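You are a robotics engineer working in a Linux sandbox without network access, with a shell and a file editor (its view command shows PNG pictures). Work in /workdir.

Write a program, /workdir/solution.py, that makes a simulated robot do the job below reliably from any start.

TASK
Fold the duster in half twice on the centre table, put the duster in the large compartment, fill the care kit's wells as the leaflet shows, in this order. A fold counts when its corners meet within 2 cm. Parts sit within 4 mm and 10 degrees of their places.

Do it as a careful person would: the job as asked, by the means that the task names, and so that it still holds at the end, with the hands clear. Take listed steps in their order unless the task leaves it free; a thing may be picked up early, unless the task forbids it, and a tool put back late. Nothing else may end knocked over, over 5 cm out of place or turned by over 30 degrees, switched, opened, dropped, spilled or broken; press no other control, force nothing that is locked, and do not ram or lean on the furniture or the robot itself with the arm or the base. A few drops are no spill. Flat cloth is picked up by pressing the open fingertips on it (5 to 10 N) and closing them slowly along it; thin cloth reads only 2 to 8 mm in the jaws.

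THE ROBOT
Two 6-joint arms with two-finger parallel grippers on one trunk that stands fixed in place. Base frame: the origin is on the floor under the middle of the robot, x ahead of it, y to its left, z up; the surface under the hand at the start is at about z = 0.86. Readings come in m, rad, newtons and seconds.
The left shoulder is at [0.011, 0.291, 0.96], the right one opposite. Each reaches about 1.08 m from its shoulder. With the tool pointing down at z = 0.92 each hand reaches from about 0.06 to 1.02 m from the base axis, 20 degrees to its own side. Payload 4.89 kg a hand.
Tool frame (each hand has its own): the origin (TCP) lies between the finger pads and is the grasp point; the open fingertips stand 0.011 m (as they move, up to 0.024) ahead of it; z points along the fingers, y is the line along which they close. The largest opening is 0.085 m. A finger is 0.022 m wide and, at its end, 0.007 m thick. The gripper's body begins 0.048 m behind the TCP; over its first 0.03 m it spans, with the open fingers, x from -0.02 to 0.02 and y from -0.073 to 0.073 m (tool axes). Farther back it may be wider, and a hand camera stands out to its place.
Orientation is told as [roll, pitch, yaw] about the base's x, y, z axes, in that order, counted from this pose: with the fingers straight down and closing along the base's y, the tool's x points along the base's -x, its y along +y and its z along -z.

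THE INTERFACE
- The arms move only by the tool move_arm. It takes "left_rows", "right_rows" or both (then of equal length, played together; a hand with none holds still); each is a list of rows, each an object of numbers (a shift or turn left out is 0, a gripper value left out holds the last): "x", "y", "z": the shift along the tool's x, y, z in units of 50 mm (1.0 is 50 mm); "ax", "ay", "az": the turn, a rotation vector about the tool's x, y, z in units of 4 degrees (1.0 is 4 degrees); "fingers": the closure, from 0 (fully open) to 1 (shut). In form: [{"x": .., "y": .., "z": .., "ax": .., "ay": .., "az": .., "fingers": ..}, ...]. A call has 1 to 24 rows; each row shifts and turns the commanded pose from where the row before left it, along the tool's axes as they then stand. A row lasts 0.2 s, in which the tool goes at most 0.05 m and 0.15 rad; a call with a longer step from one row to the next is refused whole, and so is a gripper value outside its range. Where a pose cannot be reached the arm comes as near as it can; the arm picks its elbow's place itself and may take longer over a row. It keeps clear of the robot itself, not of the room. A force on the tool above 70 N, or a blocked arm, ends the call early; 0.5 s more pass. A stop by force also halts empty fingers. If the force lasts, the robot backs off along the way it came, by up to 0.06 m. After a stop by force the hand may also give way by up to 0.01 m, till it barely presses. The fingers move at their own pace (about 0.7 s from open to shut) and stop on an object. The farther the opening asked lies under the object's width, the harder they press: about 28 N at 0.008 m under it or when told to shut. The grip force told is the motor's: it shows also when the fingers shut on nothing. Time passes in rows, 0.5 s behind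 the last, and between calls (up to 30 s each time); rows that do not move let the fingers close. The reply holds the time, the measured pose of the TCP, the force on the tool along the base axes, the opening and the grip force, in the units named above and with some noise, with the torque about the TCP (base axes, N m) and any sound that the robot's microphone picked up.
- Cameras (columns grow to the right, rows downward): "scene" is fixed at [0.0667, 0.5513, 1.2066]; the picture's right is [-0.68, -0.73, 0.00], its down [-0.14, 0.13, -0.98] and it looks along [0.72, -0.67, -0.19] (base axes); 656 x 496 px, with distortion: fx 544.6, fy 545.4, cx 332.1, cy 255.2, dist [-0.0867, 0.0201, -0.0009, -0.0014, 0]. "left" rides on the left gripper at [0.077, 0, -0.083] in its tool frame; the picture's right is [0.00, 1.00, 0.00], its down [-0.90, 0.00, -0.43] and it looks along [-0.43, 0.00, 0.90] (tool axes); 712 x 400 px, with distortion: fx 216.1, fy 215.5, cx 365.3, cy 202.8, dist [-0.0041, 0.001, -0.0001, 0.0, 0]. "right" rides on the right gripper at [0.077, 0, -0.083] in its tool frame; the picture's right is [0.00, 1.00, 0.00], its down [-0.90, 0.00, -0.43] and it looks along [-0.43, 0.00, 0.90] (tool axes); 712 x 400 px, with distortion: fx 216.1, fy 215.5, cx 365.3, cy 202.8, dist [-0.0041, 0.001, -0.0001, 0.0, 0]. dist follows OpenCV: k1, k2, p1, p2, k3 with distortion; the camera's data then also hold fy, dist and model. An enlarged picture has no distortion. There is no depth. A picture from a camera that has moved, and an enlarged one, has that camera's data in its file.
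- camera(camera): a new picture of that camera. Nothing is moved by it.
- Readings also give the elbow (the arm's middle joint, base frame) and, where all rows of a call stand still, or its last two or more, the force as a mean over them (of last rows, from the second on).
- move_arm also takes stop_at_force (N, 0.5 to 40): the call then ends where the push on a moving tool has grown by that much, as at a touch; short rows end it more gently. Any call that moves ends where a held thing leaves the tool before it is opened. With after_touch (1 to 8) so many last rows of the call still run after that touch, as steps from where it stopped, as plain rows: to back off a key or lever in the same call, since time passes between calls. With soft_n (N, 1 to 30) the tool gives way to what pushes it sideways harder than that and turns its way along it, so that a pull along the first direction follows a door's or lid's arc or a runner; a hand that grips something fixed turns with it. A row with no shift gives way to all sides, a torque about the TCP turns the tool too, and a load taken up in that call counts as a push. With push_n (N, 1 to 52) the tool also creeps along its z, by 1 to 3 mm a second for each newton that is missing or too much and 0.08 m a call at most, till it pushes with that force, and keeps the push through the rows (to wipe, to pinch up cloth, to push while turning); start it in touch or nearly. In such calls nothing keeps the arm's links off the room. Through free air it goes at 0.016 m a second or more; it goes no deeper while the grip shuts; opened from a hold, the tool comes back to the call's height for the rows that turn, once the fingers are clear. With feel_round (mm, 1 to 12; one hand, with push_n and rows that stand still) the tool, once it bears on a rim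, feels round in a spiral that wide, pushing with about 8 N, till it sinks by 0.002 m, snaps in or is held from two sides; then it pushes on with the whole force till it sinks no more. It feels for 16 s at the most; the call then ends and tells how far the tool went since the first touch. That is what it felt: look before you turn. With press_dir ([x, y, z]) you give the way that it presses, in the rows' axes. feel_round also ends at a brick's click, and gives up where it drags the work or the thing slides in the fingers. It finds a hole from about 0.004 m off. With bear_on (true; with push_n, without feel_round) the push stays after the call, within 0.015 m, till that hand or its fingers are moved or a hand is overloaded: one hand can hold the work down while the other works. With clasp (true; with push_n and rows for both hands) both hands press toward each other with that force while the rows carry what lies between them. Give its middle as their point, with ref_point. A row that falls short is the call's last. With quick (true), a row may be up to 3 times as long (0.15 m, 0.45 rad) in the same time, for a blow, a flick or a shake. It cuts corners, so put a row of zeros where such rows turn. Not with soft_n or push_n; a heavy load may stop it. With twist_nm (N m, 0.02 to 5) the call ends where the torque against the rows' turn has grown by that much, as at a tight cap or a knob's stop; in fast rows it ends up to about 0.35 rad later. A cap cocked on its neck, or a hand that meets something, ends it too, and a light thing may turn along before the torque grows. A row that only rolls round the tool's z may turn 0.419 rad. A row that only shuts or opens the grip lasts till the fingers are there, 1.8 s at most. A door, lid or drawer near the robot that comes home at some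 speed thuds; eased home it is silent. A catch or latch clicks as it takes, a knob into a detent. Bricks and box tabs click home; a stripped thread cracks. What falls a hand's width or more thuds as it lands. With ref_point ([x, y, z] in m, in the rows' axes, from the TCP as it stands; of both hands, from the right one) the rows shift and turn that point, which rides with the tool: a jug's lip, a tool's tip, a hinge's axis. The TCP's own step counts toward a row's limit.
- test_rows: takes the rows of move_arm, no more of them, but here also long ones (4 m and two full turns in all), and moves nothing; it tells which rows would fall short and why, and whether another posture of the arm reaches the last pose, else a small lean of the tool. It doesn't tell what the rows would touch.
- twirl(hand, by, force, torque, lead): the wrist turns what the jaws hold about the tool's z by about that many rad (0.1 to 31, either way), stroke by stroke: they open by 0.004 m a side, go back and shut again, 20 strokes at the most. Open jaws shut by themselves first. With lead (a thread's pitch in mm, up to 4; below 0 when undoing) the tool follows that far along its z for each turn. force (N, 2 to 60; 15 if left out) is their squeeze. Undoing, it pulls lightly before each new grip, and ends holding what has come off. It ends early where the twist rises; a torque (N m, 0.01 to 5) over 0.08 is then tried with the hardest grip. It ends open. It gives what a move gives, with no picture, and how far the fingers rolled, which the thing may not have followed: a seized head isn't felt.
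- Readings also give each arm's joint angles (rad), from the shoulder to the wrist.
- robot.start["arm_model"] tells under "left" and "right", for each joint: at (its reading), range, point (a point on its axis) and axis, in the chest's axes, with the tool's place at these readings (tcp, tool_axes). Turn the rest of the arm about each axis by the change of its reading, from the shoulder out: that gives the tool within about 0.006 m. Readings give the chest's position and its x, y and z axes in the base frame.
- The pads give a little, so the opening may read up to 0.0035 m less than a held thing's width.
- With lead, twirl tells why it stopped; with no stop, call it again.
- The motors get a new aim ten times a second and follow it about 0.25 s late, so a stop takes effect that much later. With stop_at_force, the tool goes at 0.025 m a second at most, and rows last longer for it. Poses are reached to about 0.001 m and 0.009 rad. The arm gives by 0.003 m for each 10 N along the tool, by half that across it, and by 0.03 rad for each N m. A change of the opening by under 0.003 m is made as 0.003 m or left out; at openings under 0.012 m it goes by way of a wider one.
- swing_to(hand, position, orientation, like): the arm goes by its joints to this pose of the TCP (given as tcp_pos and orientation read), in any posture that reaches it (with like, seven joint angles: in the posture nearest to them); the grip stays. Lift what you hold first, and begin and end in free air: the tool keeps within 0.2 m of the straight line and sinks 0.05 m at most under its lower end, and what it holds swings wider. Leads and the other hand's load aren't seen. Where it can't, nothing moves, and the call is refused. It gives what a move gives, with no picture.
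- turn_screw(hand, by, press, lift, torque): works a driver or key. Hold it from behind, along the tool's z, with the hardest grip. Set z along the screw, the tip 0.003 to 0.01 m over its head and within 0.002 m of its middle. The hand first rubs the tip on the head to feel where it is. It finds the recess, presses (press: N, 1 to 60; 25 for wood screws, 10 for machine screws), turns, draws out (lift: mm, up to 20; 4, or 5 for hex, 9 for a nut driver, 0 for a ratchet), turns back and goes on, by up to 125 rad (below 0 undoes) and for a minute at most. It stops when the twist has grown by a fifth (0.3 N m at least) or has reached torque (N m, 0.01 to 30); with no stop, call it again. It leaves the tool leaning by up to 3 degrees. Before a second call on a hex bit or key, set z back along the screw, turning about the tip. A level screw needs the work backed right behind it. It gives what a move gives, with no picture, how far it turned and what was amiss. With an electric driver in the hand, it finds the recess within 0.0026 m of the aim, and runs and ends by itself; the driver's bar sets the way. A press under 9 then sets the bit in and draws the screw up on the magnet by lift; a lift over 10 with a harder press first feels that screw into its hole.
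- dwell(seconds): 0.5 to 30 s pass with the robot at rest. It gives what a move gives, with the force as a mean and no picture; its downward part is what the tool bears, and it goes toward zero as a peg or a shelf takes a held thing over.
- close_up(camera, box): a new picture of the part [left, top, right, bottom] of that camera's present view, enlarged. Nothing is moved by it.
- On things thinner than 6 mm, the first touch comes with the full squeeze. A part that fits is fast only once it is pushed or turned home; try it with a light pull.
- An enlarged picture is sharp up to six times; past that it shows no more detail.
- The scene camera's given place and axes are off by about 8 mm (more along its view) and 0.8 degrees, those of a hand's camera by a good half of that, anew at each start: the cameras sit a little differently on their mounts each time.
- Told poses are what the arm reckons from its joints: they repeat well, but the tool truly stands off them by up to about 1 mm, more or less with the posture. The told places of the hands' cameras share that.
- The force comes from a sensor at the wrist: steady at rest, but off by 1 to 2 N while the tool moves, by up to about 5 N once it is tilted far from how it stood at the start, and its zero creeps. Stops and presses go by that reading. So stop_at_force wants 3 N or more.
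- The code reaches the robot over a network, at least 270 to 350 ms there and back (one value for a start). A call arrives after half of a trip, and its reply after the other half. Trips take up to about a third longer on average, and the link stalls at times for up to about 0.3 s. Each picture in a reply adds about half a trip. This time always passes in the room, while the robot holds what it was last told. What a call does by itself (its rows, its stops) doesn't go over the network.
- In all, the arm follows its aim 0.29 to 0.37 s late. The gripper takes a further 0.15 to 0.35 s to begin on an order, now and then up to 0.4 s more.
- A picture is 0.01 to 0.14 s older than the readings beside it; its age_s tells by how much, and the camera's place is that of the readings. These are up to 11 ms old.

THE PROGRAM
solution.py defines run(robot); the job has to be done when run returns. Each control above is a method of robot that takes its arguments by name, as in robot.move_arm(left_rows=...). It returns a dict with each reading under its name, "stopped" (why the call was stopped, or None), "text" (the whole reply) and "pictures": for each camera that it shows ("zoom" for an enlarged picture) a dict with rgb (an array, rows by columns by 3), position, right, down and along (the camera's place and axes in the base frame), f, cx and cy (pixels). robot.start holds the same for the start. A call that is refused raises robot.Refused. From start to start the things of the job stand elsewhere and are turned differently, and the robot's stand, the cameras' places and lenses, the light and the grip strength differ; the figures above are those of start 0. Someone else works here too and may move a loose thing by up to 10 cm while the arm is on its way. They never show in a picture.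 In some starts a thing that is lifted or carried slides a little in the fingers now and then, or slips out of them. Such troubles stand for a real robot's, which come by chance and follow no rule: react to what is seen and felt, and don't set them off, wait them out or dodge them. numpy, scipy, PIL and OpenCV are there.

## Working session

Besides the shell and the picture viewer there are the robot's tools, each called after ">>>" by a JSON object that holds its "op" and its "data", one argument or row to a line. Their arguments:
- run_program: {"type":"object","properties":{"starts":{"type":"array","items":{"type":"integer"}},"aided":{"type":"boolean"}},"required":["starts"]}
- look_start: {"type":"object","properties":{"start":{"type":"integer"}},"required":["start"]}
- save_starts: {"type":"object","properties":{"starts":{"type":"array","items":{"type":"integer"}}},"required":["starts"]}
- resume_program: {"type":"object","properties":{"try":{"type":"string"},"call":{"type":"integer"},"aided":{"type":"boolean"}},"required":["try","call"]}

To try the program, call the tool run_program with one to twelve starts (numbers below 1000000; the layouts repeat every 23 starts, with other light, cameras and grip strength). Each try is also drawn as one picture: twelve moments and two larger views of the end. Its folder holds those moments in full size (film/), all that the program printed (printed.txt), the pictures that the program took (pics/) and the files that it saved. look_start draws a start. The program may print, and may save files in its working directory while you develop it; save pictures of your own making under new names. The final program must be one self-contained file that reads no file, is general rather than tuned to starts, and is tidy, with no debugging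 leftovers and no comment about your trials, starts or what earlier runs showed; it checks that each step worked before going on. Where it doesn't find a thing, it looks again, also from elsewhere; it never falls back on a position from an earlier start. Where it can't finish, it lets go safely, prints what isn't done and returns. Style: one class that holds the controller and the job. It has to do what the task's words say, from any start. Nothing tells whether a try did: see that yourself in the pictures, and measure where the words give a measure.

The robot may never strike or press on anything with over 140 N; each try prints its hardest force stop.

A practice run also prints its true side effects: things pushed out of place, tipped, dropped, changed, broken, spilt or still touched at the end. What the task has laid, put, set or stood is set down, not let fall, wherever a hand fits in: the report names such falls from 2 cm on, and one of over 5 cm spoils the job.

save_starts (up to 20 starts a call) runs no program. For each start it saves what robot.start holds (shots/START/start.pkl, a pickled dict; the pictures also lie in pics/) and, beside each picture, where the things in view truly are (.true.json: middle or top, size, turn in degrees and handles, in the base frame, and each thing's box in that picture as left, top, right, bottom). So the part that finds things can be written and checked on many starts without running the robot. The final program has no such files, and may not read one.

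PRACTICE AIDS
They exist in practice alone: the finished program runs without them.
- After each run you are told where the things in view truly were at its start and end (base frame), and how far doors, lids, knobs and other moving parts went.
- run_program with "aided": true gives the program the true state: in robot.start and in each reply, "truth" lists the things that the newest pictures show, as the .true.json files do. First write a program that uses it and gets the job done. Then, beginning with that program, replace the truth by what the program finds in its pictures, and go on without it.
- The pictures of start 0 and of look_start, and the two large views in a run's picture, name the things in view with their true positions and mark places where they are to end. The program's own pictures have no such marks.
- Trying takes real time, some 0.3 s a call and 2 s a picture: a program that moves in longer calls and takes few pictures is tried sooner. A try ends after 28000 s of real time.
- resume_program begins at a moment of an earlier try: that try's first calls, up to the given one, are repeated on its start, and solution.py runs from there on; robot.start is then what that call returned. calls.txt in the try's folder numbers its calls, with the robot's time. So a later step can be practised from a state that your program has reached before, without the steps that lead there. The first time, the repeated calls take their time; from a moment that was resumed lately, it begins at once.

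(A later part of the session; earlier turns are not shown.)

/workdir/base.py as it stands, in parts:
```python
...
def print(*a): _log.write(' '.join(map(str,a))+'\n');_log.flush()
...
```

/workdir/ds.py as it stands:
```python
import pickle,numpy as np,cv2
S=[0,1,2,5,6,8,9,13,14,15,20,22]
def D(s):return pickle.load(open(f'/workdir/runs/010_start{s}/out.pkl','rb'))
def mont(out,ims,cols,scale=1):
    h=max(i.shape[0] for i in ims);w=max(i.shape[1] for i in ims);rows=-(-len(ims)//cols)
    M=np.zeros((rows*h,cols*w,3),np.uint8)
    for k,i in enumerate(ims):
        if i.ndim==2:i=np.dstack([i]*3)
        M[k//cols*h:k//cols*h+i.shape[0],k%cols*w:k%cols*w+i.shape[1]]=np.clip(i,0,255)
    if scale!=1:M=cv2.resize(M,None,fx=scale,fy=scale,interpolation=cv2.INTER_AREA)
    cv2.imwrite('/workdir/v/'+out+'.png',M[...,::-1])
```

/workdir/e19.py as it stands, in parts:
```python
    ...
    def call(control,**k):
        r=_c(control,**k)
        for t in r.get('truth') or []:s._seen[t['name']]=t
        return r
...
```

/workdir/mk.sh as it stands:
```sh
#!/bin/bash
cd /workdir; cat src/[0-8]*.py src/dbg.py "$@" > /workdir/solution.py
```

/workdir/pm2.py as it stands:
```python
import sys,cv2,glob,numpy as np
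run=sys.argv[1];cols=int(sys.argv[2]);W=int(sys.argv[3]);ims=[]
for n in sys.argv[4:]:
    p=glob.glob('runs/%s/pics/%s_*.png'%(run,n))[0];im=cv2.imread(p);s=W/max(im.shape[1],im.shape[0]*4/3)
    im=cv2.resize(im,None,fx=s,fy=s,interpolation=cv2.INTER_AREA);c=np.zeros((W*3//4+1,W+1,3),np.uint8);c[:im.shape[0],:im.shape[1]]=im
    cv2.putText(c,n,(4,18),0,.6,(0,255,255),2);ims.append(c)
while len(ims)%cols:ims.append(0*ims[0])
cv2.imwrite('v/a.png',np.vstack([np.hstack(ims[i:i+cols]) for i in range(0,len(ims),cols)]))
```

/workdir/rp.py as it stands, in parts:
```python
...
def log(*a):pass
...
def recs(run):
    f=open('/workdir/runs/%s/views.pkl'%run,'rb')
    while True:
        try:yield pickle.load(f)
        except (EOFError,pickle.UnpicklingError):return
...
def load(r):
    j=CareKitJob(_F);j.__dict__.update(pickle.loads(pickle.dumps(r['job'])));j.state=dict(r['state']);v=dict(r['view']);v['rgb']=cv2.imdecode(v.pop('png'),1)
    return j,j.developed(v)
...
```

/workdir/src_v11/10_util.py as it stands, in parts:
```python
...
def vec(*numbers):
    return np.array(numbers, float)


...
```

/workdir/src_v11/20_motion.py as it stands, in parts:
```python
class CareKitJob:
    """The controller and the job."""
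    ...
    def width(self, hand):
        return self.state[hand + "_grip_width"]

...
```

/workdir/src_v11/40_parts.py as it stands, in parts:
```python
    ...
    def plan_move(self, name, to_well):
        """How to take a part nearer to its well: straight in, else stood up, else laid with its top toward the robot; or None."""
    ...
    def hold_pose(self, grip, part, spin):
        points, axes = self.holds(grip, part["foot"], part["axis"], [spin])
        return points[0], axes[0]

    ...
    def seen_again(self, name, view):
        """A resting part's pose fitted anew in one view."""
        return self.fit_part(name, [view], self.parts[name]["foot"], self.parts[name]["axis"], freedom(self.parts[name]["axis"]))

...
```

```bash
cd /workdir && cat src/40_parts.py
```

```text
    # ---- handling the parts ----

    def grips(self, name):
        """Ways to hold a part, cheapest first: (cost, lean from its axis, its foot and its axis in the tool frame)."""
        radius, _, body, _ = PARTS[name]["shape"][0]
        tip, length = tip_ahead(2 * radius), self.length(name)
        heights = np.arange(0.0005, length, 0.001)
        options = []
        for lean, height, beyond in itertools.product(np.radians([0, 10, 20, 30, 38, 45, 52, 64, 75, 90, 105]),
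                                                      np.arange(0.01, body - 0.005, 0.004), (0.0, 0.005, 0.01)):
            for side in (1, -1) if lean else (1,):
                axis = vec(side * np.sin(lean), 0, -np.cos(lean))
                foot = vec(0, 0, tip - beyond) - height * axis
                x, _, z = (foot + heights[:, None] * axis).T
                held = heights[(np.abs(x) < 0.0105) & (z < tip) & (z > tip - 0.037) & (heights < body)]
                fouls = (np.abs(x) < 0.02 + radius) & (z - radius * np.sin(lean) < tip - np.where(heights < body, 0.04, 0.056))
                if len(held) >= 10 and not fouls.any() and (beyond == 0 or lean > 0.6):
                    cost = 0.06 * max(22 - len(held), 0) + 15 * abs(held.mean() - 0.45 * length)
                    cost += 2 * lean if lean < 0.6 else abs(lean - (0.8 if lean < 1 else 1.57))
                    options.append((cost, lean, foot, axis))
        return sorted(options, key=lambda option: option[0])

    @staticmethod
    def holds(grip, foot, axis, spins):
        """Tool poses, one for each spin about its axis, that hold a part at the given pose in the given grip."""
        first = unit(np.cross(UP if abs(axis[2]) < 0.95 else vec(1, 0, 0), axis))
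        closing = turn(np.outer(spins, axis)) @ first
        world = tool_axes(np.broadcast_to(axis, closing.shape), closing)
        axes = world @ tool_axes(grip[3], vec(0, 1, 0)).T
        return foot - axes @ grip[2], axes

    def take_as_held(self, name, part):
        """Notes how a part at a pose lies in the right hand, and points round it, and under it, to keep clear of things."""
        point, axes = self.pose("right")
        foot, axis = (part["foot"] - point) @ axes * vec(1, 0, 1), unit(part["axis"] @ axes * vec(1, 0, 1))
        self.grip = 0.0, np.arccos(-axis[2]), foot, axis
        ring = turn(np.outer(np.arange(8) * np.pi / 4, axis)) @ vec(0, 1, 0)
        points = np.vstack([foot + height * axis + 1.08 * radius * ring for radius, low, high, _ in PARTS[name]["shape"]
                            for height in np.linspace(low, high, 3)])
        points = np.vstack([points, points[:8] - SAG * UP @ axes])
        self.load["right"] = np.column_stack([points, np.zeros(len(points))])

    def held_pose(self):
        point, axes = self.pose("right")
        return {"foot": point + axes @ self.grip[2], "axis": axes @ self.grip[3], "mark": 1.0}

    def best_hold(self, name, grip, foot, axis, spare, at_well=False):
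        """The cost and the spin of the best way to stand at a part's pose, with the fingers so much wider than it."""
        spins = np.arange(36) * np.pi / 18 if abs(axis[2]) > 0.2 else vec(0, np.pi)
        points, axes = self.holds(grip, foot, axis, spins)
        opening = 2 * PARTS[name]["shape"][0][0] + spare
        lowest = points[:, 2] + (axes[:, 2] @ self.finger_balls(opening - spare)[:, :3].T).min(1)
        good = (axes[:, 2, 2] < -0.57) & (lowest > TABLE)
        for rise in (0.0, 0.045):
            good &= self.reachable("right", points + rise * UP, axes, STRETCH + 0.004 * (rise > 0))
        if not good.any():
            return np.inf, 0.0
        spins, points, axes = spins[good], points[good], axes[good]
        floor = np.min([self.clearance("right", points, axes, size, list(self.parts), False)
                        for size in np.linspace(opening - spare, opening, 4)], 0)
        around = np.min([self.clearance("right", points + rise * UP, axes, opening, [name, *self.fixtures], False)
                         for rise in (0.0, 0.02, 0.045)], 0)
        cost = (3 * np.clip(1 - around / 0.008, 0, 1) + 0.3 * np.clip(1 - floor / 0.003, 0, 1) + 2 * np.abs(axes[:, 2, 1])
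                + (0.5 if at_well else 0.2) * (1 + axes[:, 0, 0]) + 0.1 * np.abs(self.skeleton("right", points, axes)["roll"]))
        for failed in self.balked:
            cost += 1.5 * ((np.linalg.norm(points - failed[0], axis=1) < 0.008) & (np.abs(axes - failed[1]).max((1, 2)) < 0.25))
        cost[(around < 0.001) | (floor < 0.0005)] = np.inf
        return cost.min(), spins[np.argmin(cost)]

    def free_spots(self, name, origin, lying):
        """Level places away from the duster's side where a part can be put down, the nearest and roomiest first."""
        near, far, right, left = self.board
        radius = self.length(name) / 2 if lying else PARTS[name]["shape"][0][0]
        local = grid((near + 0.012, far - 0.1, right - 0.14, left - 0.12), 0.012, 0).reshape(-1, 3)
        level = ~inside(local, self.board, radius + 0.02) | inside(local, self.board, -radius - 0.008) & (not lying)
        spots = placed(self.bench, local[level & (local[:, 0] > near + radius)])
        spots = spots[~inside(in_frame(self.case, spots), CASE_AREA, radius + 0.012)]
        spots[:, 2] = self.support(spots)
        room = np.minimum(self.distance(spots + 0.015 * UP, [name, *self.fixtures]) - radius, 0.05)
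        cost = np.linalg.norm(spots - origin, axis=1) - 12 * room
        chosen = []
        for index in np.argsort(cost):
            if room[index] > 0.02 and all(np.linalg.norm(spots[index] - other) > 0.05 for other in chosen):
                chosen.append(spots[index])
        return chosen[:5]

    def plan_move(self, name, to_well):
        """How to take a part nearer to its well: straight in, else stood up, else laid with its top toward the robot; or None."""
        radius = PARTS[name]["shape"][0][0]
        part = self.held_pose() if self.grip else self.parts[name]
        toward = -heading(self.bench[2])
        beds = [spot + radius * UP - toward * self.length(name) / 2 for spot in self.free_spots(name, part["foot"], True)]
        for at_well, least, most, feet, axis in ((True, 0.0, 0.6, [self.well(name)] if to_well else [], UP),
                                                 (False, 0.0, 1.0, self.free_spots(name, part["foot"], False), UP),
                                                 (False, 0.6, 2.5, beds, toward)):
            best = {"cost": np.inf}
            for grip in [self.grip] if self.grip else self.grips(name):
                if feet and grip[0] < best["cost"] and least <= grip[1] < most:
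                    taking, spin = ((0.0, 0.0) if self.grip
                                    else self.best_hold(name, grip, part["foot"], part["axis"], TAKING_ROOM))
                    for rank, foot in enumerate(feet if grip[0] + taking < best["cost"] else ()):
                        putting, end_spin = self.best_hold(name, grip, foot, axis, LEAVING_ROOM, at_well)
                        cost = grip[0] + taking + putting + 0.2 * rank
                        if cost < best["cost"]:
                            best = {"cost": cost, "grip": grip, "spin": spin, "at_well": at_well,
                                    "foot": foot, "axis": axis, "end_spin": end_spin}
            if best["cost"] < np.inf:
                return best
        return None

    def hold_pose(self, grip, part, spin):
        points, axes = self.holds(grip, part["foot"], part["axis"], [spin])
        return points[0], axes[0]

    def hover(self, pose, opening):
        """The lowest pose straight above the given one that is well clear of everything."""
        points = pose[0] + np.outer(np.arange(0.015, 0.16, 0.005), UP)
        axes = np.broadcast_to(pose[1], (len(points), 3, 3))
        free = self.clearance("right", points, axes, opening) > 0.013
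        if self.load["right"] is None:
            free &= self.clearance("right", points, axes, 0.01) > 0.013
        lowest = 0 if free.all() else min(len(free) - np.argmin(free[::-1]), len(free) - 1)
        return self.within_reach("right", points[lowest], pose[1])

    def seen_again(self, name, view):
        """A resting part's pose fitted anew in one view."""
        return self.fit_part(name, [view], self.parts[name]["foot"], self.parts[name]["axis"], freedom(self.parts[name]["axis"]))

    def all_in_place(self, view, target):
        """Whether the loose parts round the target are still where they were last seen, as far as a view shows."""
        for name, known in self.parts.items():
            near = np.linalg.norm(self.middle(name) - self.middle(target)) < 0.16
            if near and name not in self.seated | {target} and known["mark"] > 0:
                part = self.seen_again(name, view)
                if part["visible"] > 0.7 and part["mark"] < 0.8 * LIKELY:
                    log("moved?", name, part["mark"], part["visible"], self.err(name, known))
                    return False
        return True

    def make_room(self, name):
        """Moves a lying part whose sides the fingers cannot get at: by its ends if the jaws span them, else by rolling."""
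        foot, axis, length = self.parts[name]["foot"], self.parts[name]["axis"], self.length(name)
        radius, _, body, _ = PARTS[name]["shape"][0]
        if abs(axis[2]) > 0.5:
            raise Trouble("the " + name + " is hemmed in")
        line = foot + np.outer([0, 0.5, 1], length * axis) + 0.006 * UP
        aside = max((way * unit(np.cross(axis, UP)) for way in (-1, 1)),
                    key=lambda aside: self.distance(line + 0.025 * aside, [name]).min())
        spanned = length + TAKING_ROOM <= FULL_OPENING + 0.001
        opening = min(length + TAKING_ROOM, FULL_OPENING) * spanned
        tip = foot + (length / 2 * axis + 0.004 * aside - 0.002 * UP if spanned
                      else body / 2 * axis - 0.007 * aside + (radius - 0.005) * UP)
        leant = np.concatenate([self.leanings(tool_axes(-UP, way * axis), 0.6)[0] for way in (-1, 1)])
        points = tip - tip_ahead(opening) * leant[..., 2]
        good = self.clearance("right", points, leant, opening, [name, "case", "board", "table"]) > 0.002
        good &= self.reachable("right", points, leant) & self.reachable("right", points + 0.04 * (aside + UP), leant)
        if not good.any():
            raise Trouble("the " + name + " is hemmed in")
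        cost = leant[:, 2, 2] - 3 * np.abs(leant[..., 1] @ axis) + 0.01 * np.abs(self.skeleton("right", points, leant)["roll"])
        point, axes = (options[good][np.argmin(cost[good])] for options in (points, leant))
        log("ROOM", name, spanned, aside, axes[:, 2])
        self.travel({"right": (point + 0.04 * UP, axes)}, opening)
        self.move([{"right": (point, axes)}], 0.005, stop_at_force=3)
        if spanned:
            self.stay(["right"], 4, np.linspace(length + 0.006, length - 0.009, 4))
            self.move([{"right": (point + by, axes)} for by in (0.016 * UP, 0.016 * UP + 0.04 * aside)], 0.006)
            self.shift(["right"], -0.02 * UP, step=0.003, stop_at_force=3)
            self.stay(["right"], 4, np.linspace(length, opening, 4))
        else:
            self.shift(["right"], 0.034 * aside, step=0.003, push_n=3)
        self.shift(["right"], 0.04 * UP, step=0.01)

    def approach(self, name, to_well):
        """Brings the hand over a part, confirms by sight where it is, and returns the plan for moving it."""
        doubted = None
        for _ in range(4):
            if self.parts.get(name, {"mark": 0})["mark"] == 0:
                self.survey()
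                if name in self.seated:
                    return None
                if self.parts.get(name, {"mark": 0})["mark"] == 0:
                    raise Trouble("the " + name + " was not found")
            plan, before = self.plan_move(name, to_well), self.parts[name]
            confirmed = doubted is not None and np.linalg.norm(doubted - before["foot"]) < 0.005
            if plan is None:
                log("noway", name, confirmed, self.err(name, before))
                if confirmed:
                    self.make_room(name)
                doubted, before["mark"] = before["foot"], 0.0
                continue
            self.travel({"right": self.hover(self.hold_pose(plan["grip"], before, plan["spin"]), FULL_OPENING)}, FULL_OPENING)
            undisturbed = doubted is not None or self.all_in_place(self.picture("right"), name)
            part = self.seen_again(name, self.close_up("right", self.middle(name) + (self.length(name) / 2 + 0.015) * CORNERS))
            moved = np.linalg.norm(part["foot"] - before["foot"])
            log("approach", name, plan["at_well"], plan["cost"], "lean", plan["grip"][1], undisturbed, part["mark"], moved, self.err(name, part))
            if undisturbed and part["mark"] > (LIKELY if moved < 0.004 else SURE):
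                self.parts[name] = part
                if moved < 0.004:
                    return plan
            elif confirmed:
                return plan
            else:
                doubted, before["mark"] = before["foot"], 0.0
        raise Trouble("the " + name + " could not be seen clearly")

    def gripping(self, name):
        return abs(self.width("right") - 2 * PARTS[name]["shape"][0][0] + 0.001) < 0.0045

    def steer(self, offset, goal):
        """Shifts the right hand sideways till the readings put a point of the tool frame over the goal."""
        for _ in range(3):
            point, axes = self.pose("right")
            miss = at_height(goal - point - axes @ offset, 0)
            if np.linalg.norm(miss) < 0.0003:
                break
            self.shift(["right"], miss)

    def take(self, name, plan):
        """Grips a resting part as planned. A pose in which that fails is kept in mind, to be shunned."""
        point, axes = self.hold_pose(plan["grip"], self.parts[name], plan["spin"])
        self.balked.append((point, axes))
        width = 2 * PARTS[name]["shape"][0][0]
        self.move([{"right": (self.hover((point, axes), width + TAKING_ROOM)[0], axes)}], opening=width + TAKING_ROOM)
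        stop = self.move([{"right": (point, axes)}], 0.006, stop_at_force=6)
        if stop and np.linalg.norm(self.pose("right")[0] - point) > 0.004:
            raise Trouble("the fingers met something above the " + name)
        self.steer(plan["grip"][2], self.parts[name]["foot"])
        self.stay(["right"], 3, np.linspace(width + 0.006, width - 0.01, 3))
        self.call("dwell", seconds=0.5)
        if not self.gripping(name):
            raise Trouble("the " + name + " is not in the fingers")
        self.balked.pop()
        self.take_as_held(name, self.parts.pop(name))

    def skimming(self, ways):
        """Row poses through waypoints, each as low as is clear of things, and how far the held part is over the ground."""
        points, axes = self.trace([{"right": pose} for pose in ways], CARRY_STEP, 0.09)["right"]
        points, axes = np.vstack([self.aim["right"][0], points]), np.concatenate([[self.aim["right"][1]], axes])
        points[:, 2] = 0
        centres, radii = self.balls("right", points, axes, self.width("right"))
        rungs = np.arange(1.09, 0.875, -0.005)
        free = np.array([(self.distance(centres + rung * UP) - radii).min(-1) > 0.007 for rung in rungs])
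        lowest = rungs[np.maximum(np.argmin(free, 0) - 1, 0)]
        rows = np.arange(len(points))
        points[:, 2] = np.max(lowest - 0.01 * np.maximum(np.abs(rows[:, None] - rows) - 1, 0), 1)
        bottom = points[:, 2] + (axes[:, 2] @ self.load["right"][:, :3].T).min(1)
        return points, axes, bottom - self.support(points)

    def carry(self, name, goal):
        """Takes the held part to a pose gently and low, and as far as can be over the case, whose walls would stop a roll."""
        middle = self.grip[2] + self.grip[3] * self.length(name) / 2
        near, far, right, left = widened(CASE_AREA, -0.045)

        def over_case(pose, aside):
            local = np.clip(in_frame(self.case, pose[0] + pose[1] @ middle) + vec(0, aside, 0), (near, right, 0), (far, left, 2))
            return placed(self.case, local) - pose[1] @ middle, pose[1]

        best = np.inf, None
        for ways in [[over_case(self.aim["right"], aside), over_case(goal, 0), goal] for aside in (0, -0.07, 0.07)] + [[goal]]:
            points, axes, fall = self.skimming(ways)
            exposed = ~inside(in_frame(self.case, points + axes @ middle), CASE_AREA, -0.015)
            turning = np.linalg.norm(np.gradient(axes @ self.grip[3], axis=0), axis=1) > 0.02
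            risk = np.sum((fall + 0.02) * (1 + exposed * (2 + 3 * turning)))
            if risk < best[0] and self.reachable("right", points, axes, STRETCH + 0.008).all():
                best = risk, (points, axes)
        if best[1] is None:
            return self.travel({"right": goal}, step=CARRY_STEP)
        stop = (self.move([{"right": (best[1][0][0], best[1][1][0])}], CARRY_STEP) or self.play({"right": best[1]})
                or self.move([{"right": goal}], CARRY_STEP))
        if stop:
            raise Trouble("the arm was stopped: " + stop)

    def track_case(self, view):
        """Measures the case anew from close by, so that the arm's own small errors drop out; tells whether it could."""
        case, fit = self.fit_case([view], self.case, reaches=(0.004, 0.002, 0.001), play=0.004)
        log("sight", fit, (placed(case, vec(0, -0.1, 0)) - placed(self.case, vec(0, -0.1, 0)))[:2] * 1000)
        if fit > 0.45:
            self.set_case(case)
        return fit > 0.45

    def case_was_moved(self):
        """Whether the right hand, from where it is, sees the case elsewhere than it was thought; takes the new pose if so."""
        view = self.picture("right")
        fit = self.fit_case([view], self.case, play=0.004)[1]
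        log("watch", fit)
        if fit > 0.6:
            return False
        case, better = self.fit_case([view], self.spot_case(view)[1], reaches=(0.008, 0.005, 0.002, 0.001))
        log("regain", better, case - self.case)
        moved = better > max(fit + 0.1, 0.45) and 0.004 < np.linalg.norm((case - self.case) * vec(1, 1, 0.15)) < 0.15
        if moved:
            self.set_case(case)
        return moved

    def lower(self, goal):
        """Lowers the held part till it touches; returns how far above its goal its foot should then be."""
        down = self.held_pose()["foot"][2] - goal[2] + 0.008
        self.shift(["right"], -down * UP, step=0.004, stop_at_force=4)
        log("lower", (self.held_pose()["foot"] - goal) * 1000, vec(*self.state["right_contact_force"]))
        return self.held_pose()["foot"][2] - goal[2]

    def set_down(self, plan):
        """Brings the held part down on its goal, feeling for the well if it meets the rim; returns how far it stays short."""
        goal = plan["foot"]
        point, axes = self.hold_pose(self.grip, plan, plan["end_spin"])
        self.move([{"right": (at_height(point, self.aim["right"][0][2]), axes)}], CARRY_STEP)
        over = goal[2] + (0.023 if plan["at_well"] else 0.01)
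        if self.shift(["right"], min(over - self.held_pose()["foot"][2], 0) * UP, step=0.005, stop_at_force=4):
            return self.held_pose()["foot"][2] - goal[2]
        self.steer(self.grip[2], goal)
        short = self.lower(goal)
        if plan["at_well"] and 0.008 < short < PLATE - CASE_FLOOR + 0.006:
            self.stay(["right"], 3, push_n=5, feel_round=4, press_dir=(-UP @ self.aim["right"][1]).tolist())
            log("feel", (self.held_pose()["foot"] - goal) * 1000)
            if self.held_pose()["foot"][2] < goal[2] + short - 0.0015:
                short = self.lower(goal)
        return short

    def put(self, name, plan):
        """Carries the held part to its goal. One that has slid in the fingers is stood on a free spot, to be taken anew."""
        sighted = True
        for _ in range(3):
            self.carry(name, self.hover(self.hold_pose(self.grip, plan, plan["end_spin"]), self.width("right")))
            if self.gripping(name) and plan["at_well"]:
                view = self.close_up("right", plan["foot"] + vec(-0.01, 0, 0.015) + vec(0.06, 0.08, 0) * CORNERS)
                sighted = self.track_case(view)
                plan["foot"] = self.well(name)
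                log("inhand", name, self.err(name, self.held_pose()))
            short = self.set_down(plan) if self.gripping(name) and (sighted or not plan["at_well"]) else np.inf
            if not self.gripping(name):
                break
            if short < (0.008 if plan["at_well"] else 0.04):
                self.let_go(name, {"foot": plan["foot"], "axis": plan["axis"], "mark": float(sighted)})
                return plan["at_well"]
            if short < np.inf:
                held = self.held_pose()
                self.take_as_held(name, {**held, "foot": at_height(held["foot"], min(held["foot"][2], PLATE))})
                self.shift(["right"], 0.02 * UP, step=0.01)
            log("REGRIP", name, short)
            sighted = sighted or self.case_was_moved()
            plan = self.plan_move(name, sighted and short == np.inf)
            if plan is None:
                break
        raise Trouble("the " + name + " could not be put down")

    def let_go(self, name, part):
        opening = 2 * PARTS[name]["shape"][0][0] + LEAVING_ROOM
        self.stay(["right"], 4, np.minimum(opening, np.linspace(opening - 0.006, opening + 0.003, 4)))
        self.grip = self.load["right"] = None
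        self.parts[name] = part
        point, axes = self.aim["right"]
        self.move([{"right": (point + 0.015 * UP, axes)}, {"right": self.hover((point, axes), FULL_OPENING)}], 0.012)

    def check_seat(self, name):
        """Looks whether the part just let go stands in its well."""
        self.stay(["right"], 3, FULL_OPENING)
        view = self.close_up("right", self.middle(name) + vec(0.06, 0.08, 0.04) * CORNERS)
        self.seated.add(name)
        self.track_case(view)
        if not self.sits(name, [view]):
            self.survey()

    def move_part(self, name, to_well):
        """One move of a part toward its well; tells whether it went as planned."""
        try:
            plan = self.approach(name, to_well)
            if plan:
                self.take(name, plan)
                if self.put(name, plan):
                    self.check_seat(name)
            return True
        except Trouble as trouble:
            log("TROUBLE", trouble)
            self.let_all_go()
            self.survey()
            return False

    def shift_neighbour(self, name):
        """Stands the nearest loose part that may be in a part's way somewhere else."""
        gaps = {other: np.linalg.norm(self.middle(other) - self.middle(name)) for other in self.parts
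                if name in self.parts and other not in self.seated | {name}}
        if min(gaps.values(), default=np.inf) < 0.075:
            self.move_part(min(gaps, key=gaps.get), False)

    def fill_wells(self):
        """Seats the parts in the leaflet's order, and goes over them again as long as a last look finds one amiss."""
        patience = dict.fromkeys(PARTS, 14)
        self.survey()
        for _ in range(3):
            for name in PARTS:
                while name not in self.seated and patience[name] > 0:
                    done = self.move_part(name, True)
                    patience[name] -= 1 if done else 3
                    if not done and patience[name] < 9:
                        self.shift_neighbour(name)
            self.survey()
            if all(name in self.seated or patience[name] <= 0 for name in PARTS):
                break
```

```bash
cd /workdir && cat > tmp/b.py <<'E'
from rp import *
r=[r for r in recs('044_start2018') if r['t']<125][-1]
open('/workdir/tmp/job.txt','w').write('JOB=%r\n'%pickle.dumps(r['job']))
j,v=load(r)
j.parts['polish']=j.seen_again('polish',v)
plan=j.plan_move('polish',False);print(plan)
print(j.parts['polish'])
E
PYTHONPATH=.:$PYTHONPATH python3 tmp/b.py; ls -la tmp/job.txt; cat > e22.py <<'E'
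@guarded
def run(robot):
    s=CareKitJob(robot)
    def tell(tag):
        r=s.call('camera',camera='scene');r2=s.call('camera',camera='right')
        log(tag,vec(*s.state['right_tcp_pos']),vec(*s.state['right_orientation']),s.width('right'),vec(*s.state['right_contact_force']))
        for t in r['truth']+r2['truth']:
            if t['name'] in('care kit case','polish bottle'):log('  ',t['name'],t.get('centre'),t.get('tilt'),t.get('turn'))
    tell('now')
E
./mk.sh e22.py
```

```text
{'cost': np.float64(0.17072678826686788), 'grip': (np.float64(0.029601836602551675), np.float64(0.7853981633974483), array([0.02969848, 0.        , 0.04696039]), array([-0.70710678,  0.        , -0.70710678])), 'spin': np.float64(3.490658503988659), 'at_well': False, 'foot': array([ 0.62180228, -0.48607195,  0.86      ]), 'axis': array([0., 0., 1.]), 'end_spin': np.float64(2.792526803190927)}
{'foot': array([ 0.6511641 , -0.01438108,  0.87000018]), 'axis': array([ 2.47066783e-06, -1.59433667e-06,  1.00000000e+00]), 'mark': np.float64(0.6260813495227722), 'visible': np.float64(1.1768571405613724)}
-rw-r--r-- 1 agent agent 12693 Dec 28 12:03 tmp/job.txt
```

>>> {"op": "resume_program", "data": {
  "try": "044_start2018",
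  "call": 75,
  "aided": true
}}

```text
start 2018: the program ran to its end; ended at 138 s after 2 calls; force stops 0; side effects: ck polish is still touched; picture: runs/045_start2018/film.png
truly, at the start (base frame, m): duster middle [0.701, 0.21, 0.881], its own corners [[0.729, 0.099, 0.861], [0.75, 0.204, 0.861], [0.69, 0.314, 0.861], [0.686, 0.153, 0.861]], 20% lying open; centre table top [1.015, 0.1, 0.86], turned 90.0 degrees; large compartment top [0.779, -0.161, 0.875], turned -90.0 degrees; polish bottle middle [0.648, -0.016, 0.92], turned 93.0 degrees; fret oil bottle middle [0.715, -0.005, 0.911], turned 65.0 degrees; dusting brush middle [0.641, -0.124, 0.906], turned -7.0 degrees; guitar slide middle [0.636, -0.184, 0.899], turned -131.0 degrees; bridge pin tube middle [0.69, -0.435, 0.895], turned 3.0 degrees; lube stick middle [0.645, -0.077, 0.893], turned -120.0 degrees; pick tin middle [0.632, -0.324, 0.887], turned 124.0 degrees; wax pot middle [0.553, -0.246, 0.875], turned 79.0 degrees; packing work board middle [0.745, -0.22, 0.865], turned -90.0 degrees; care kit case middle [0.779, -0.22, 0.883], turned -90.0 degrees
truly, at the end (base frame, m): duster middle [0.701, 0.21, 0.881], its own corners [[0.729, 0.099, 0.861], [0.75, 0.204, 0.861], [0.69, 0.314, 0.861], [0.686, 0.153, 0.861]], 20% lying open; centre table top [1.015, 0.1, 0.86], turned 90.0 degrees; large compartment top [0.779, -0.161, 0.875], turned -90.0 degrees; polish bottle middle [0.647, -0.016, 0.92], turned 97.0 degrees; fret oil bottle middle [0.644, -0.245, 0.911], turned 45.0 degrees; dusting brush middle [0.641, -0.124, 0.906], turned -7.0 degrees; guitar slide middle [0.636, -0.184, 0.899], turned -131.0 degrees; bridge pin tube middle [0.69,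 -0.435, 0.895], turned 3.0 degrees; lube stick middle [0.645, -0.077, 0.893], turned -120.0 degrees; pick tin middle [0.632, -0.324, 0.887], turned 124.0 degrees; wax pot middle [0.553, -0.246, 0.875], turned 79.0 degrees; packing work board middle [0.745, -0.22, 0.865], turned -90.0 degrees; care kit case middle [0.779, -0.22, 0.883], turned -90.0 degrees
truly, parts that move: gummed tape dispenser lever turns from 0 (shut) to 40 (open) degrees: -0 at the start, -0 to -0 on the way, -0 at the end
```

```bash
cd /workdir && cat runs/045_start2018/log.txt; ls runs/045_start2018/pics | tail -4; cat > tmp/b.py <<'E'
from rp import *
r=[r for r in recs('044_start2018') if r['t']<125][-1]
j,v=load(r)
j.parts['polish']=j.seen_again('polish',v)
plan=j.plan_move('polish',False)
p=j.hold_pose(plan['grip'],j.parts['polish'],plan['spin']);print(p[0],p[1][:,2])
E
PYTHONPATH=.:$PYTHONPATH python3 tmp/b.py; python3 pm2.py 045_start2018 2 700 $(ls runs/045_start2018/pics | grep png | tail -2 | cut -c1-3)
```

```text
 137 now [0.639, -0.019, 0.954] [0.003, -0.784, 0.345] 0.034 [0.6, -0.8, -0.2]
 137    polish bottle [0.647, -0.016, 0.92] 1 None
 137    care kit case [0.779, -0.22, 0.883] 0 None
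 137    polish bottle [0.647, -0.016, 0.92] 1 None
 137    care kit case [0.779, -0.22, 0.883] 0 None
096_scene.json
096_scene.png
097_right.json
097_right.png
[ 0.63969434 -0.01855586  0.92420621] [ 0.66446128  0.24184589 -0.70710804]
```

View /workdir/v/a.png

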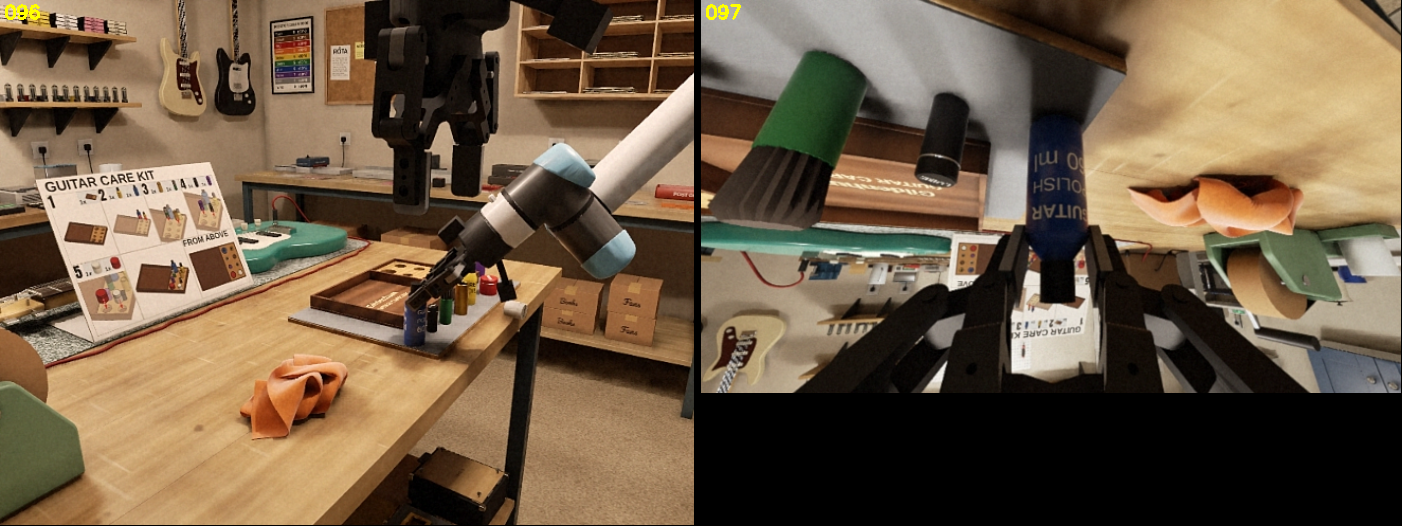

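```bash
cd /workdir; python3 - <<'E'
import glob,re,ast
n=0
for f in sorted(glob.glob('/workdir/runs/0[1-4]*/log.txt')):
    L=open(f).read().split('\n');run=f.split('/')[-2]
    if int(run[:3])<24:continue
    last=None
    for l in L:
        w=l.split()
        if len(w)<2:continue
        if w[1]=='approach':last=l;n+=1
        s=None
        if w[1]=='inhand' and 'err [' in l:
            e=ast.literal_eval(l[l.index('['):l.index(']')+1])
            if max(map(abs,e))>4:s=l
        if w[1]=='lower':
            e=ast.literal_eval(l[l.index('['):l.index(']')+1])
            if e[2]>4:s=l
        if w[1]=='REGRIP' or (w[1]=='STOP' and 'left the tool' in l and last and float(w[0])-float(last.split()[0])<40):s=l[:70]
        if s:print(run,'|',' '.join(last.split()[:1]+last.split()[2:4]),last[last.index('lean'):][:10],'|',s[:85])
print(n)
E
```

```text
027_start55 | 694 slide True lean 0.0 T |  708 STOP stopped in row 2 (right hand): the held thing left the tool;
027_start55 | 917 pin tube lean 0.0 T |  945 lower [0.2, 0.2, 11.8] [1.1, -2.5, -0.6]
027_start55 | 965 wax pot lean 0.785 |  981 STOP stopped in row 9 (right hand): the held thing left the tool;
027_start57 | 671 slide True lean 0.0 T |  702 lower [0.3, -1.1, 13.7] [-0.8, -0.9, 0.8]
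027_start57 | 720 brush True lean 0.0 T |  747 lower [0.5, -0.1, 12.9] [-1.1, 0.3, -0.8]
027_start59 | 154 polish False lean 0.908 |  177 STOP stopped in row 10 (right hand): the held thing left the tool
027_start66 | 1124 fret oil lean 0.0 T | 1146 inhand fret oil err [12.2, 0.5, 0.4] tilt 1/0
027_start66 | 1124 fret oil lean 0.0 T | 1155 lower [-0.2, -0.1, 14.2] [-0.4, -0.8, 0.7]
027_start66 | 1124 fret oil lean 0.0 T | 1174 REGRIP fret oil 0.014
027_start66 | 1649 fret oil lean 0.0 T | 1669 inhand fret oil err [7.8, 7.4, 38.9] tilt 17/1
027_start66 | 1649 fret oil lean 0.0 T | 1669 REGRIP fret oil inf
028_start47 | 627 slide True lean 0.0 T |  656 lower [-0.2, -0.2, 13.7] [0.5, -0.7, 0.8]
028_start49 | 687 brush True lean 0.0 T |  716 lower [-0.2, -0.8, 12.2] [-0.7, 0.6, -0.3]
028_start51 | 575 slide True lean 0.0 T |  607 lower [0.1, -0.1, 13.8] [-0.7, -0.7, 1.7]
028_start51 | 624 brush True lean 0.0 T |  655 lower [0.5, 0.5, 12.0] [1.3, -1.1, -0.1]
028_start52 | 710 slide True lean 0.0 T |  739 lower [0.1, -0.0, 13.1] [-0.2, 0.0, -0.7]
028_start53 | 787 brush True lean 0.0 T |  816 lower [0.1, -0.1, 12.6] [0.3, 0.2, -0.9]
028_start54 | 1062 slide True lean 0.0 T | 1075 STOP stopped in row 8 (right hand): the held thing left the tool;
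028_start54 | 1141 slide False lean 1.6 T | 1164 STOP stopped in row 8 (right hand): the held thing left the tool;
028_start54 | 1308 brush True lean 0.0 T | 1338 lower [0.1, 0.1, 12.6] [0.0, 1.1, 1.3]
028_start58 | 676 brush True lean 0.0 T |  703 lower [-0.2, 0.6, 12.7] [-1.3, -0.2, 0.6]
028_start61 | 665 brush True lean 0.0 T |  696 lower [0.8, -0.5, 12.6] [-0.7, -0.4, 0.5]
028_start62 | 575 slide True lean 0.0 T |  605 lower [0.2, 0.1, 13.5] [-0.1, 0.5, 1.9]
028_start63 | 728 brush True lean 0.0 T |  756 lower [0.4, 0.3, 12.4] [1.8, 1.0, 0.0]
028_start64 | 809 brush True lean 0.0 T |  838 lower [0.4, -0.2, 11.8] [0.0, -0.1, -0.8]
028_start64 | 1298 fret oil lean 0.0 T | 1317 inhand fret oil err [0.8, -0.0, 18.5] tilt 8/0
028_start64 | 1298 fret oil lean 0.0 T | 1322 REGRIP fret oil 0.032
028_start67 | 631 polish True lean 0.0 T |  643 STOP stopped in row 2 (right hand): the held thing left the tool;
029_start47 | 621 polish True lean 0.175 |  650 lower [0.8, -0.1, 6.3] [1.5, -0.1, -1.2]
029_start47 | 660 slide True lean 0.0 T |  689 lower [-0.1, 0.5, 13.8] [0.5, -0.9, 1.2]
029_start66 | 637 slide True lean 0.0 T |  667 lower [-0.3, 0.5, 14.0] [0.2, -1.2, 0.0]
029_start66 | 684 brush True lean 0.0 T |  716 lower [0.1, 0.2, 12.2] [0.2, -1.3, -0.7]
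029_start66 | 783 lube stick lean 0.0 T |  811 lower [-0.2, 0.2, 12.6] [-0.2, -0.8, 0.5]
029_start70 | 635 polish True lean 0.175 |  668 lower [1.3, 0.3, 12.7] [0.4, 0.3, -2.7]
029_start70 | 728 brush True lean 0.0 T |  758 lower [0.1, 0.5, 13.1] [0.8, 0.9, -1.4]
029_start73 | 964 slide True lean 0.0 T |  993 lower [-0.0, -0.5, 13.6] [-0.5, 0.1, -0.9]
029_start74 | 484 fret oil lean 0.0 T |  509 inhand fret oil err [4.6, 0.3, 16.1] tilt 32/0
029_start74 | 484 fret oil lean 0.0 T |  514 REGRIP fret oil 0.029
029_start74 | 1065 brush True lean 0.0 T | 1092 lower [1.0, -0.0, 12.7] [-0.2, -0.8, -0.2]
029_start76 | 668 polish True lean 0.175 |  698 lower [1.0, 0.3, 12.7] [-0.3, -0.2, -0.1]
029_start76 | 850 pin tube lean 0.0 T |  884 lower [-0.3, -0.7, 12.6] [-0.2, 0.2, 0.8]
029_start77 | 89 fret oil lean 0.785 |  105 STOP stopped in row 10 (right hand): the held thing left the tool
029_start77 | 875 polish True lean 0.0 T |  906 lower [0.3, 0.5, 6.8] [1.1, 0.1, 0.1]
033_start1003 | 642 slide True lean 0.0 T |  666 lower [-0.2, -0.3, 13.7] [-0.7, 0.0, 1.2]
033_start1012 | 118 slide False lean 0.908 |  135 STOP stopped in row 11 (right hand): the held thing left the tool
033_start1012 | 215 slide False lean 0.785 |  229 STOP stopped in row 9 (right hand): the held thing left the tool;
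033_start1012 | 1456 slide True lean 0.0 T | 1485 lower [0.8, -0.6, 13.7] [-0.2, 0.3, 1.5]
033_start1025 | 624 polish True lean 0.0 T |  644 inhand polish err [2.5, 1.0, 24.7] tilt 9/0
033_start1025 | 624 polish True lean 0.0 T |  644 REGRIP polish inf
033_start1036 | 1125 pick tin lean 0.0 T | 1155 lower [0.8, -0.4, 11.6] [0.1, 1.2, 0.0]
033_start1041 | 122 polish False lean 0.908 |  138 STOP stopped in row 1 (right hand): the held thing left the tool;
033_start1041 | 932 brush True lean 0.0 T |  963 lower [-0.3, 0.8, 12.4] [-0.5, 0.0, -0.7]
033_start72 | 662 polish True lean 0.0 T |  687 lower [0.2, 0.1, 12.2] [1.8, -1.0, -0.9]
033_start72 | 936 pick tin lean 0.0 T |  960 lower [-0.1, 0.1, 11.9] [1.2, -0.2, -0.8]
044_start2010 | 148 polish False lean 0.908 |  184 lower [-0.3, 0.2, 5.0] [-0.3, -3.4, -1.3]
044_start2015 | 89 fret oil lean 1.8 T |  122 lower [-0.2, 0.1, 9.9] [0.0, -0.1, -0.2]
567
```

```bash
cd /workdir && sed -n '/def outlines/,/def search/p' src/30_camera.py; grep -n "    def " src/30_camera.py
```

```text
    def outlines(self, name, view, foot, axis, count=8):
        """The colour and the outline of each of a part's cylinders; what is sunk into the plate has no share."""
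        shape = PARTS[name]["shape"]
        for index, cylinder in enumerate(shape):
            points, pixels, normals, share = outline(view, foot, axis, cylinder, count, *shape[index + 1:])
            sunk = (points[..., 2] < PLATE - 0.002) & inside(in_frame(self.case, foot), PLATE_AREA)[:, None]
            yield cylinder[3], points, pixels, normals, share * ~sunk

    def evidence(self, name, views, masks, foot, axis, gap):
        """For arrays of poses: how well the visible outline shows the part's colour against another, and how much is visible."""
        total = seen = 0.0
        for view, mask in zip(views, masks):
            span = (gap * pixels_per_metre(view, foot + axis * self.length(name) / 2))[:, None, None]
            for index, (colour, _, pixels, normals, share) in enumerate(self.outlines(name, view, foot, axis)):
                within, without = pixels - span * normals, pixels + span * normals
                step = np.linalg.norm(sample(view["tones"], within) - sample(view["tones"], without), axis=-1)
                share = (0.4 if index and colour == "black" else 1.0) * share * sample(mask, within)
                tint = sample(likeness(view, colour), within)
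                total += np.sum(share * tint * np.minimum(step / COLOURS[colour][3], 1), -1)
                seen += share.sum(-1)
        return total / np.maximum(seen, min(0.3 + 0.3 * len(views), 1.2)), seen

    def fit_part(self, name, views, foot, axis, play, masks=None):
        """Moves a part's rough pose within its play (shifts, turns) till its outline lies on edges; marks it from 0 to 1.

        Each picture may shift a little as well, as the arm's readings are not exact.
        """
        masks = masks or [self.unhidden(view, name) for view in views]
        half = self.length(name) / 2
        start = foot + half * axis
        scales = [pixels_per_metre(view, start) for view in views]
        values = np.zeros(5 + 2 * len(views))

        def posed(values):
            shifted = [{**view, "centre": view["centre"] + 0.0007 * scale * shift}
                       for view, scale, shift in zip(views, scales, values[5:].reshape(-1, 2))]
            return start + values[:3] @ play[0], turn(values[3:5] @ play[1]), shifted

        def gaps(values):
            centre, turned, shifted = posed(values)
            return np.concatenate([np.sum((project(shifted[index], centre + local @ turned.T) - edges) * normals, -1)
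                                   / scales[index] for index, local, edges, normals in seen])

        for reach in (0.005, 0.003, 0.002, 0.001):
            centre, turned, shifted = posed(values)
            seen, columns = [], []
            for index, (view, mask, scale) in enumerate(zip(shifted, masks, scales)):
                for colour, (points,), (pixels,), (normals,), (share,) in self.outlines(
                        name, view, (centre - half * turned @ axis)[None], (turned @ axis)[None], 16):
                    rough = 0.0007 * (colour == "bristle")
                    edges, steepness = nearest_edges(view["tones"], pixels, normals, max(1.5, (reach + rough) * scale),
                                                     likeness(view, colour), 0.0012 * scale)
                    tint = sample(likeness(view, colour), (edges - 0.0012 * scale * normals)[None])[0]
                    seen.append((index, (points - centre) @ turned, edges, normals))
                    columns.append([share * (sample(mask, pixels[None])[0] > 0.99), 0 * share + rough,
                                    np.minimum(steepness / (0.2 * COLOURS[colour][3]), 1) * (0.5 + 0.5 * tint)])
            shares, roughness, trusts = np.hstack(columns)
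            for _ in range(3):
                now = gaps(values)
                slopes = np.stack([gaps(values + 1e-3 * step) - now for step in np.eye(len(values))], 1) / 1e-3
                weights = shares * trusts / (1 + (now / (0.3 * reach + roughness)) ** 2) / 0.0001 ** 2
                values = values - np.linalg.solve(slopes.T * weights @ slopes + np.eye(len(values)),
                                                  slopes.T * weights @ now + values)
        centre, turned, shifted = posed(values)
        foot, axis = centre - half * turned @ axis, turned @ axis
        fitting = np.sum(shares * trusts * (np.abs(gaps(values)) < 0.0007 + roughness)) / max(shares.sum(), 0.6)
        shown, visible = self.evidence(name, shifted, masks, foot[None], axis[None], 0.0015)
        return {"foot": foot, "axis": axis, "mark": np.sqrt(shown[0] * fitting), "visible": visible[0]}

    def best_fits(self, name, views, masks, foot, axis, play, count):
        """Fits the most promising few of many rough poses."""
        marks = self.evidence(name, views, masks, foot, axis, 0.0025)[0]
        radius, _, body, _ = PARTS[name]["shape"][0]
        others = [other for other, part in self.parts.items() if other == name or part["mark"] == 0]
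        for height in (0.3 * body, 0.7 * body):
            marks[self.distance(foot + height * axis, [*others, *self.fixtures]) < radius - 0.004] = 0
        for _ in range(count):
            best = np.argmax(marks)
            if marks[best] > 0.15:
                yield self.fit_part(name, views, foot[best], axis[best], play(axis[best]), masks)
            marks[(np.linalg.norm(foot - foot[best], axis=1) < 0.012) & (axis @ axis[best] > 0.95)] = 0

    def search(self, name, views, places, askew):
3:    def view_of(self, hand, picture):
11:    def mounted(view, mount):
16:    def developed(self, view):
32:    def blank(mask, view, cloud):
35:    def picture(self, hand):
38:    def close_up(self, hand, points):
51:    def viewpoint(self, hand, target, distance, axes=TOOL_DOWN, alone=False):
63:    def look(self, hand, target, distance, extent, axes=TOOL_DOWN):
71:    def well(self, name):
74:    def plate_middle(self):
77:    def spot_case(self, view):
102:    def plate_edges(self, eye):
115:    def fit_case(self, views, case, mount=None, reaches=(0.005, 0.002, 0.001), play=0.1):
120:        def shown(view, values, points):
123:        def misses(values):
145:    def fit_mount(self, hand, views, play):
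156:    def set_case(self, case):
164:    def balance(self, view):
170:    def find_board(self, view):
181:    def look_for_case(self):
194:    def find_case(self):
206:    def support(self, points, margin=0.0):
216:    def length(name):
219:    def middle(self, name):
222:    def unhidden(self, view, name=None):
242:    def outlines(self, name, view, foot, axis, count=8):
250:    def evidence(self, name, views, masks, foot, axis, gap):
264:    def fit_part(self, name, views, foot, axis, play, masks=None):
275:        def posed(values):
280:        def gaps(values):
311:    def best_fits(self, name, views, masks, foot, axis, play, count):
324:    def search(self, name, views, places, askew):
337:        def tilted(tilt, count, around=2 * np.pi):
363:    def top_first(self, name, views, part):
380:    def levelled(self, name, views, part):
396:    def inspect(self, name, guess):
409:    def sits(self, name, views):
418:    def check_case(self):
433:    def survey(self):
```

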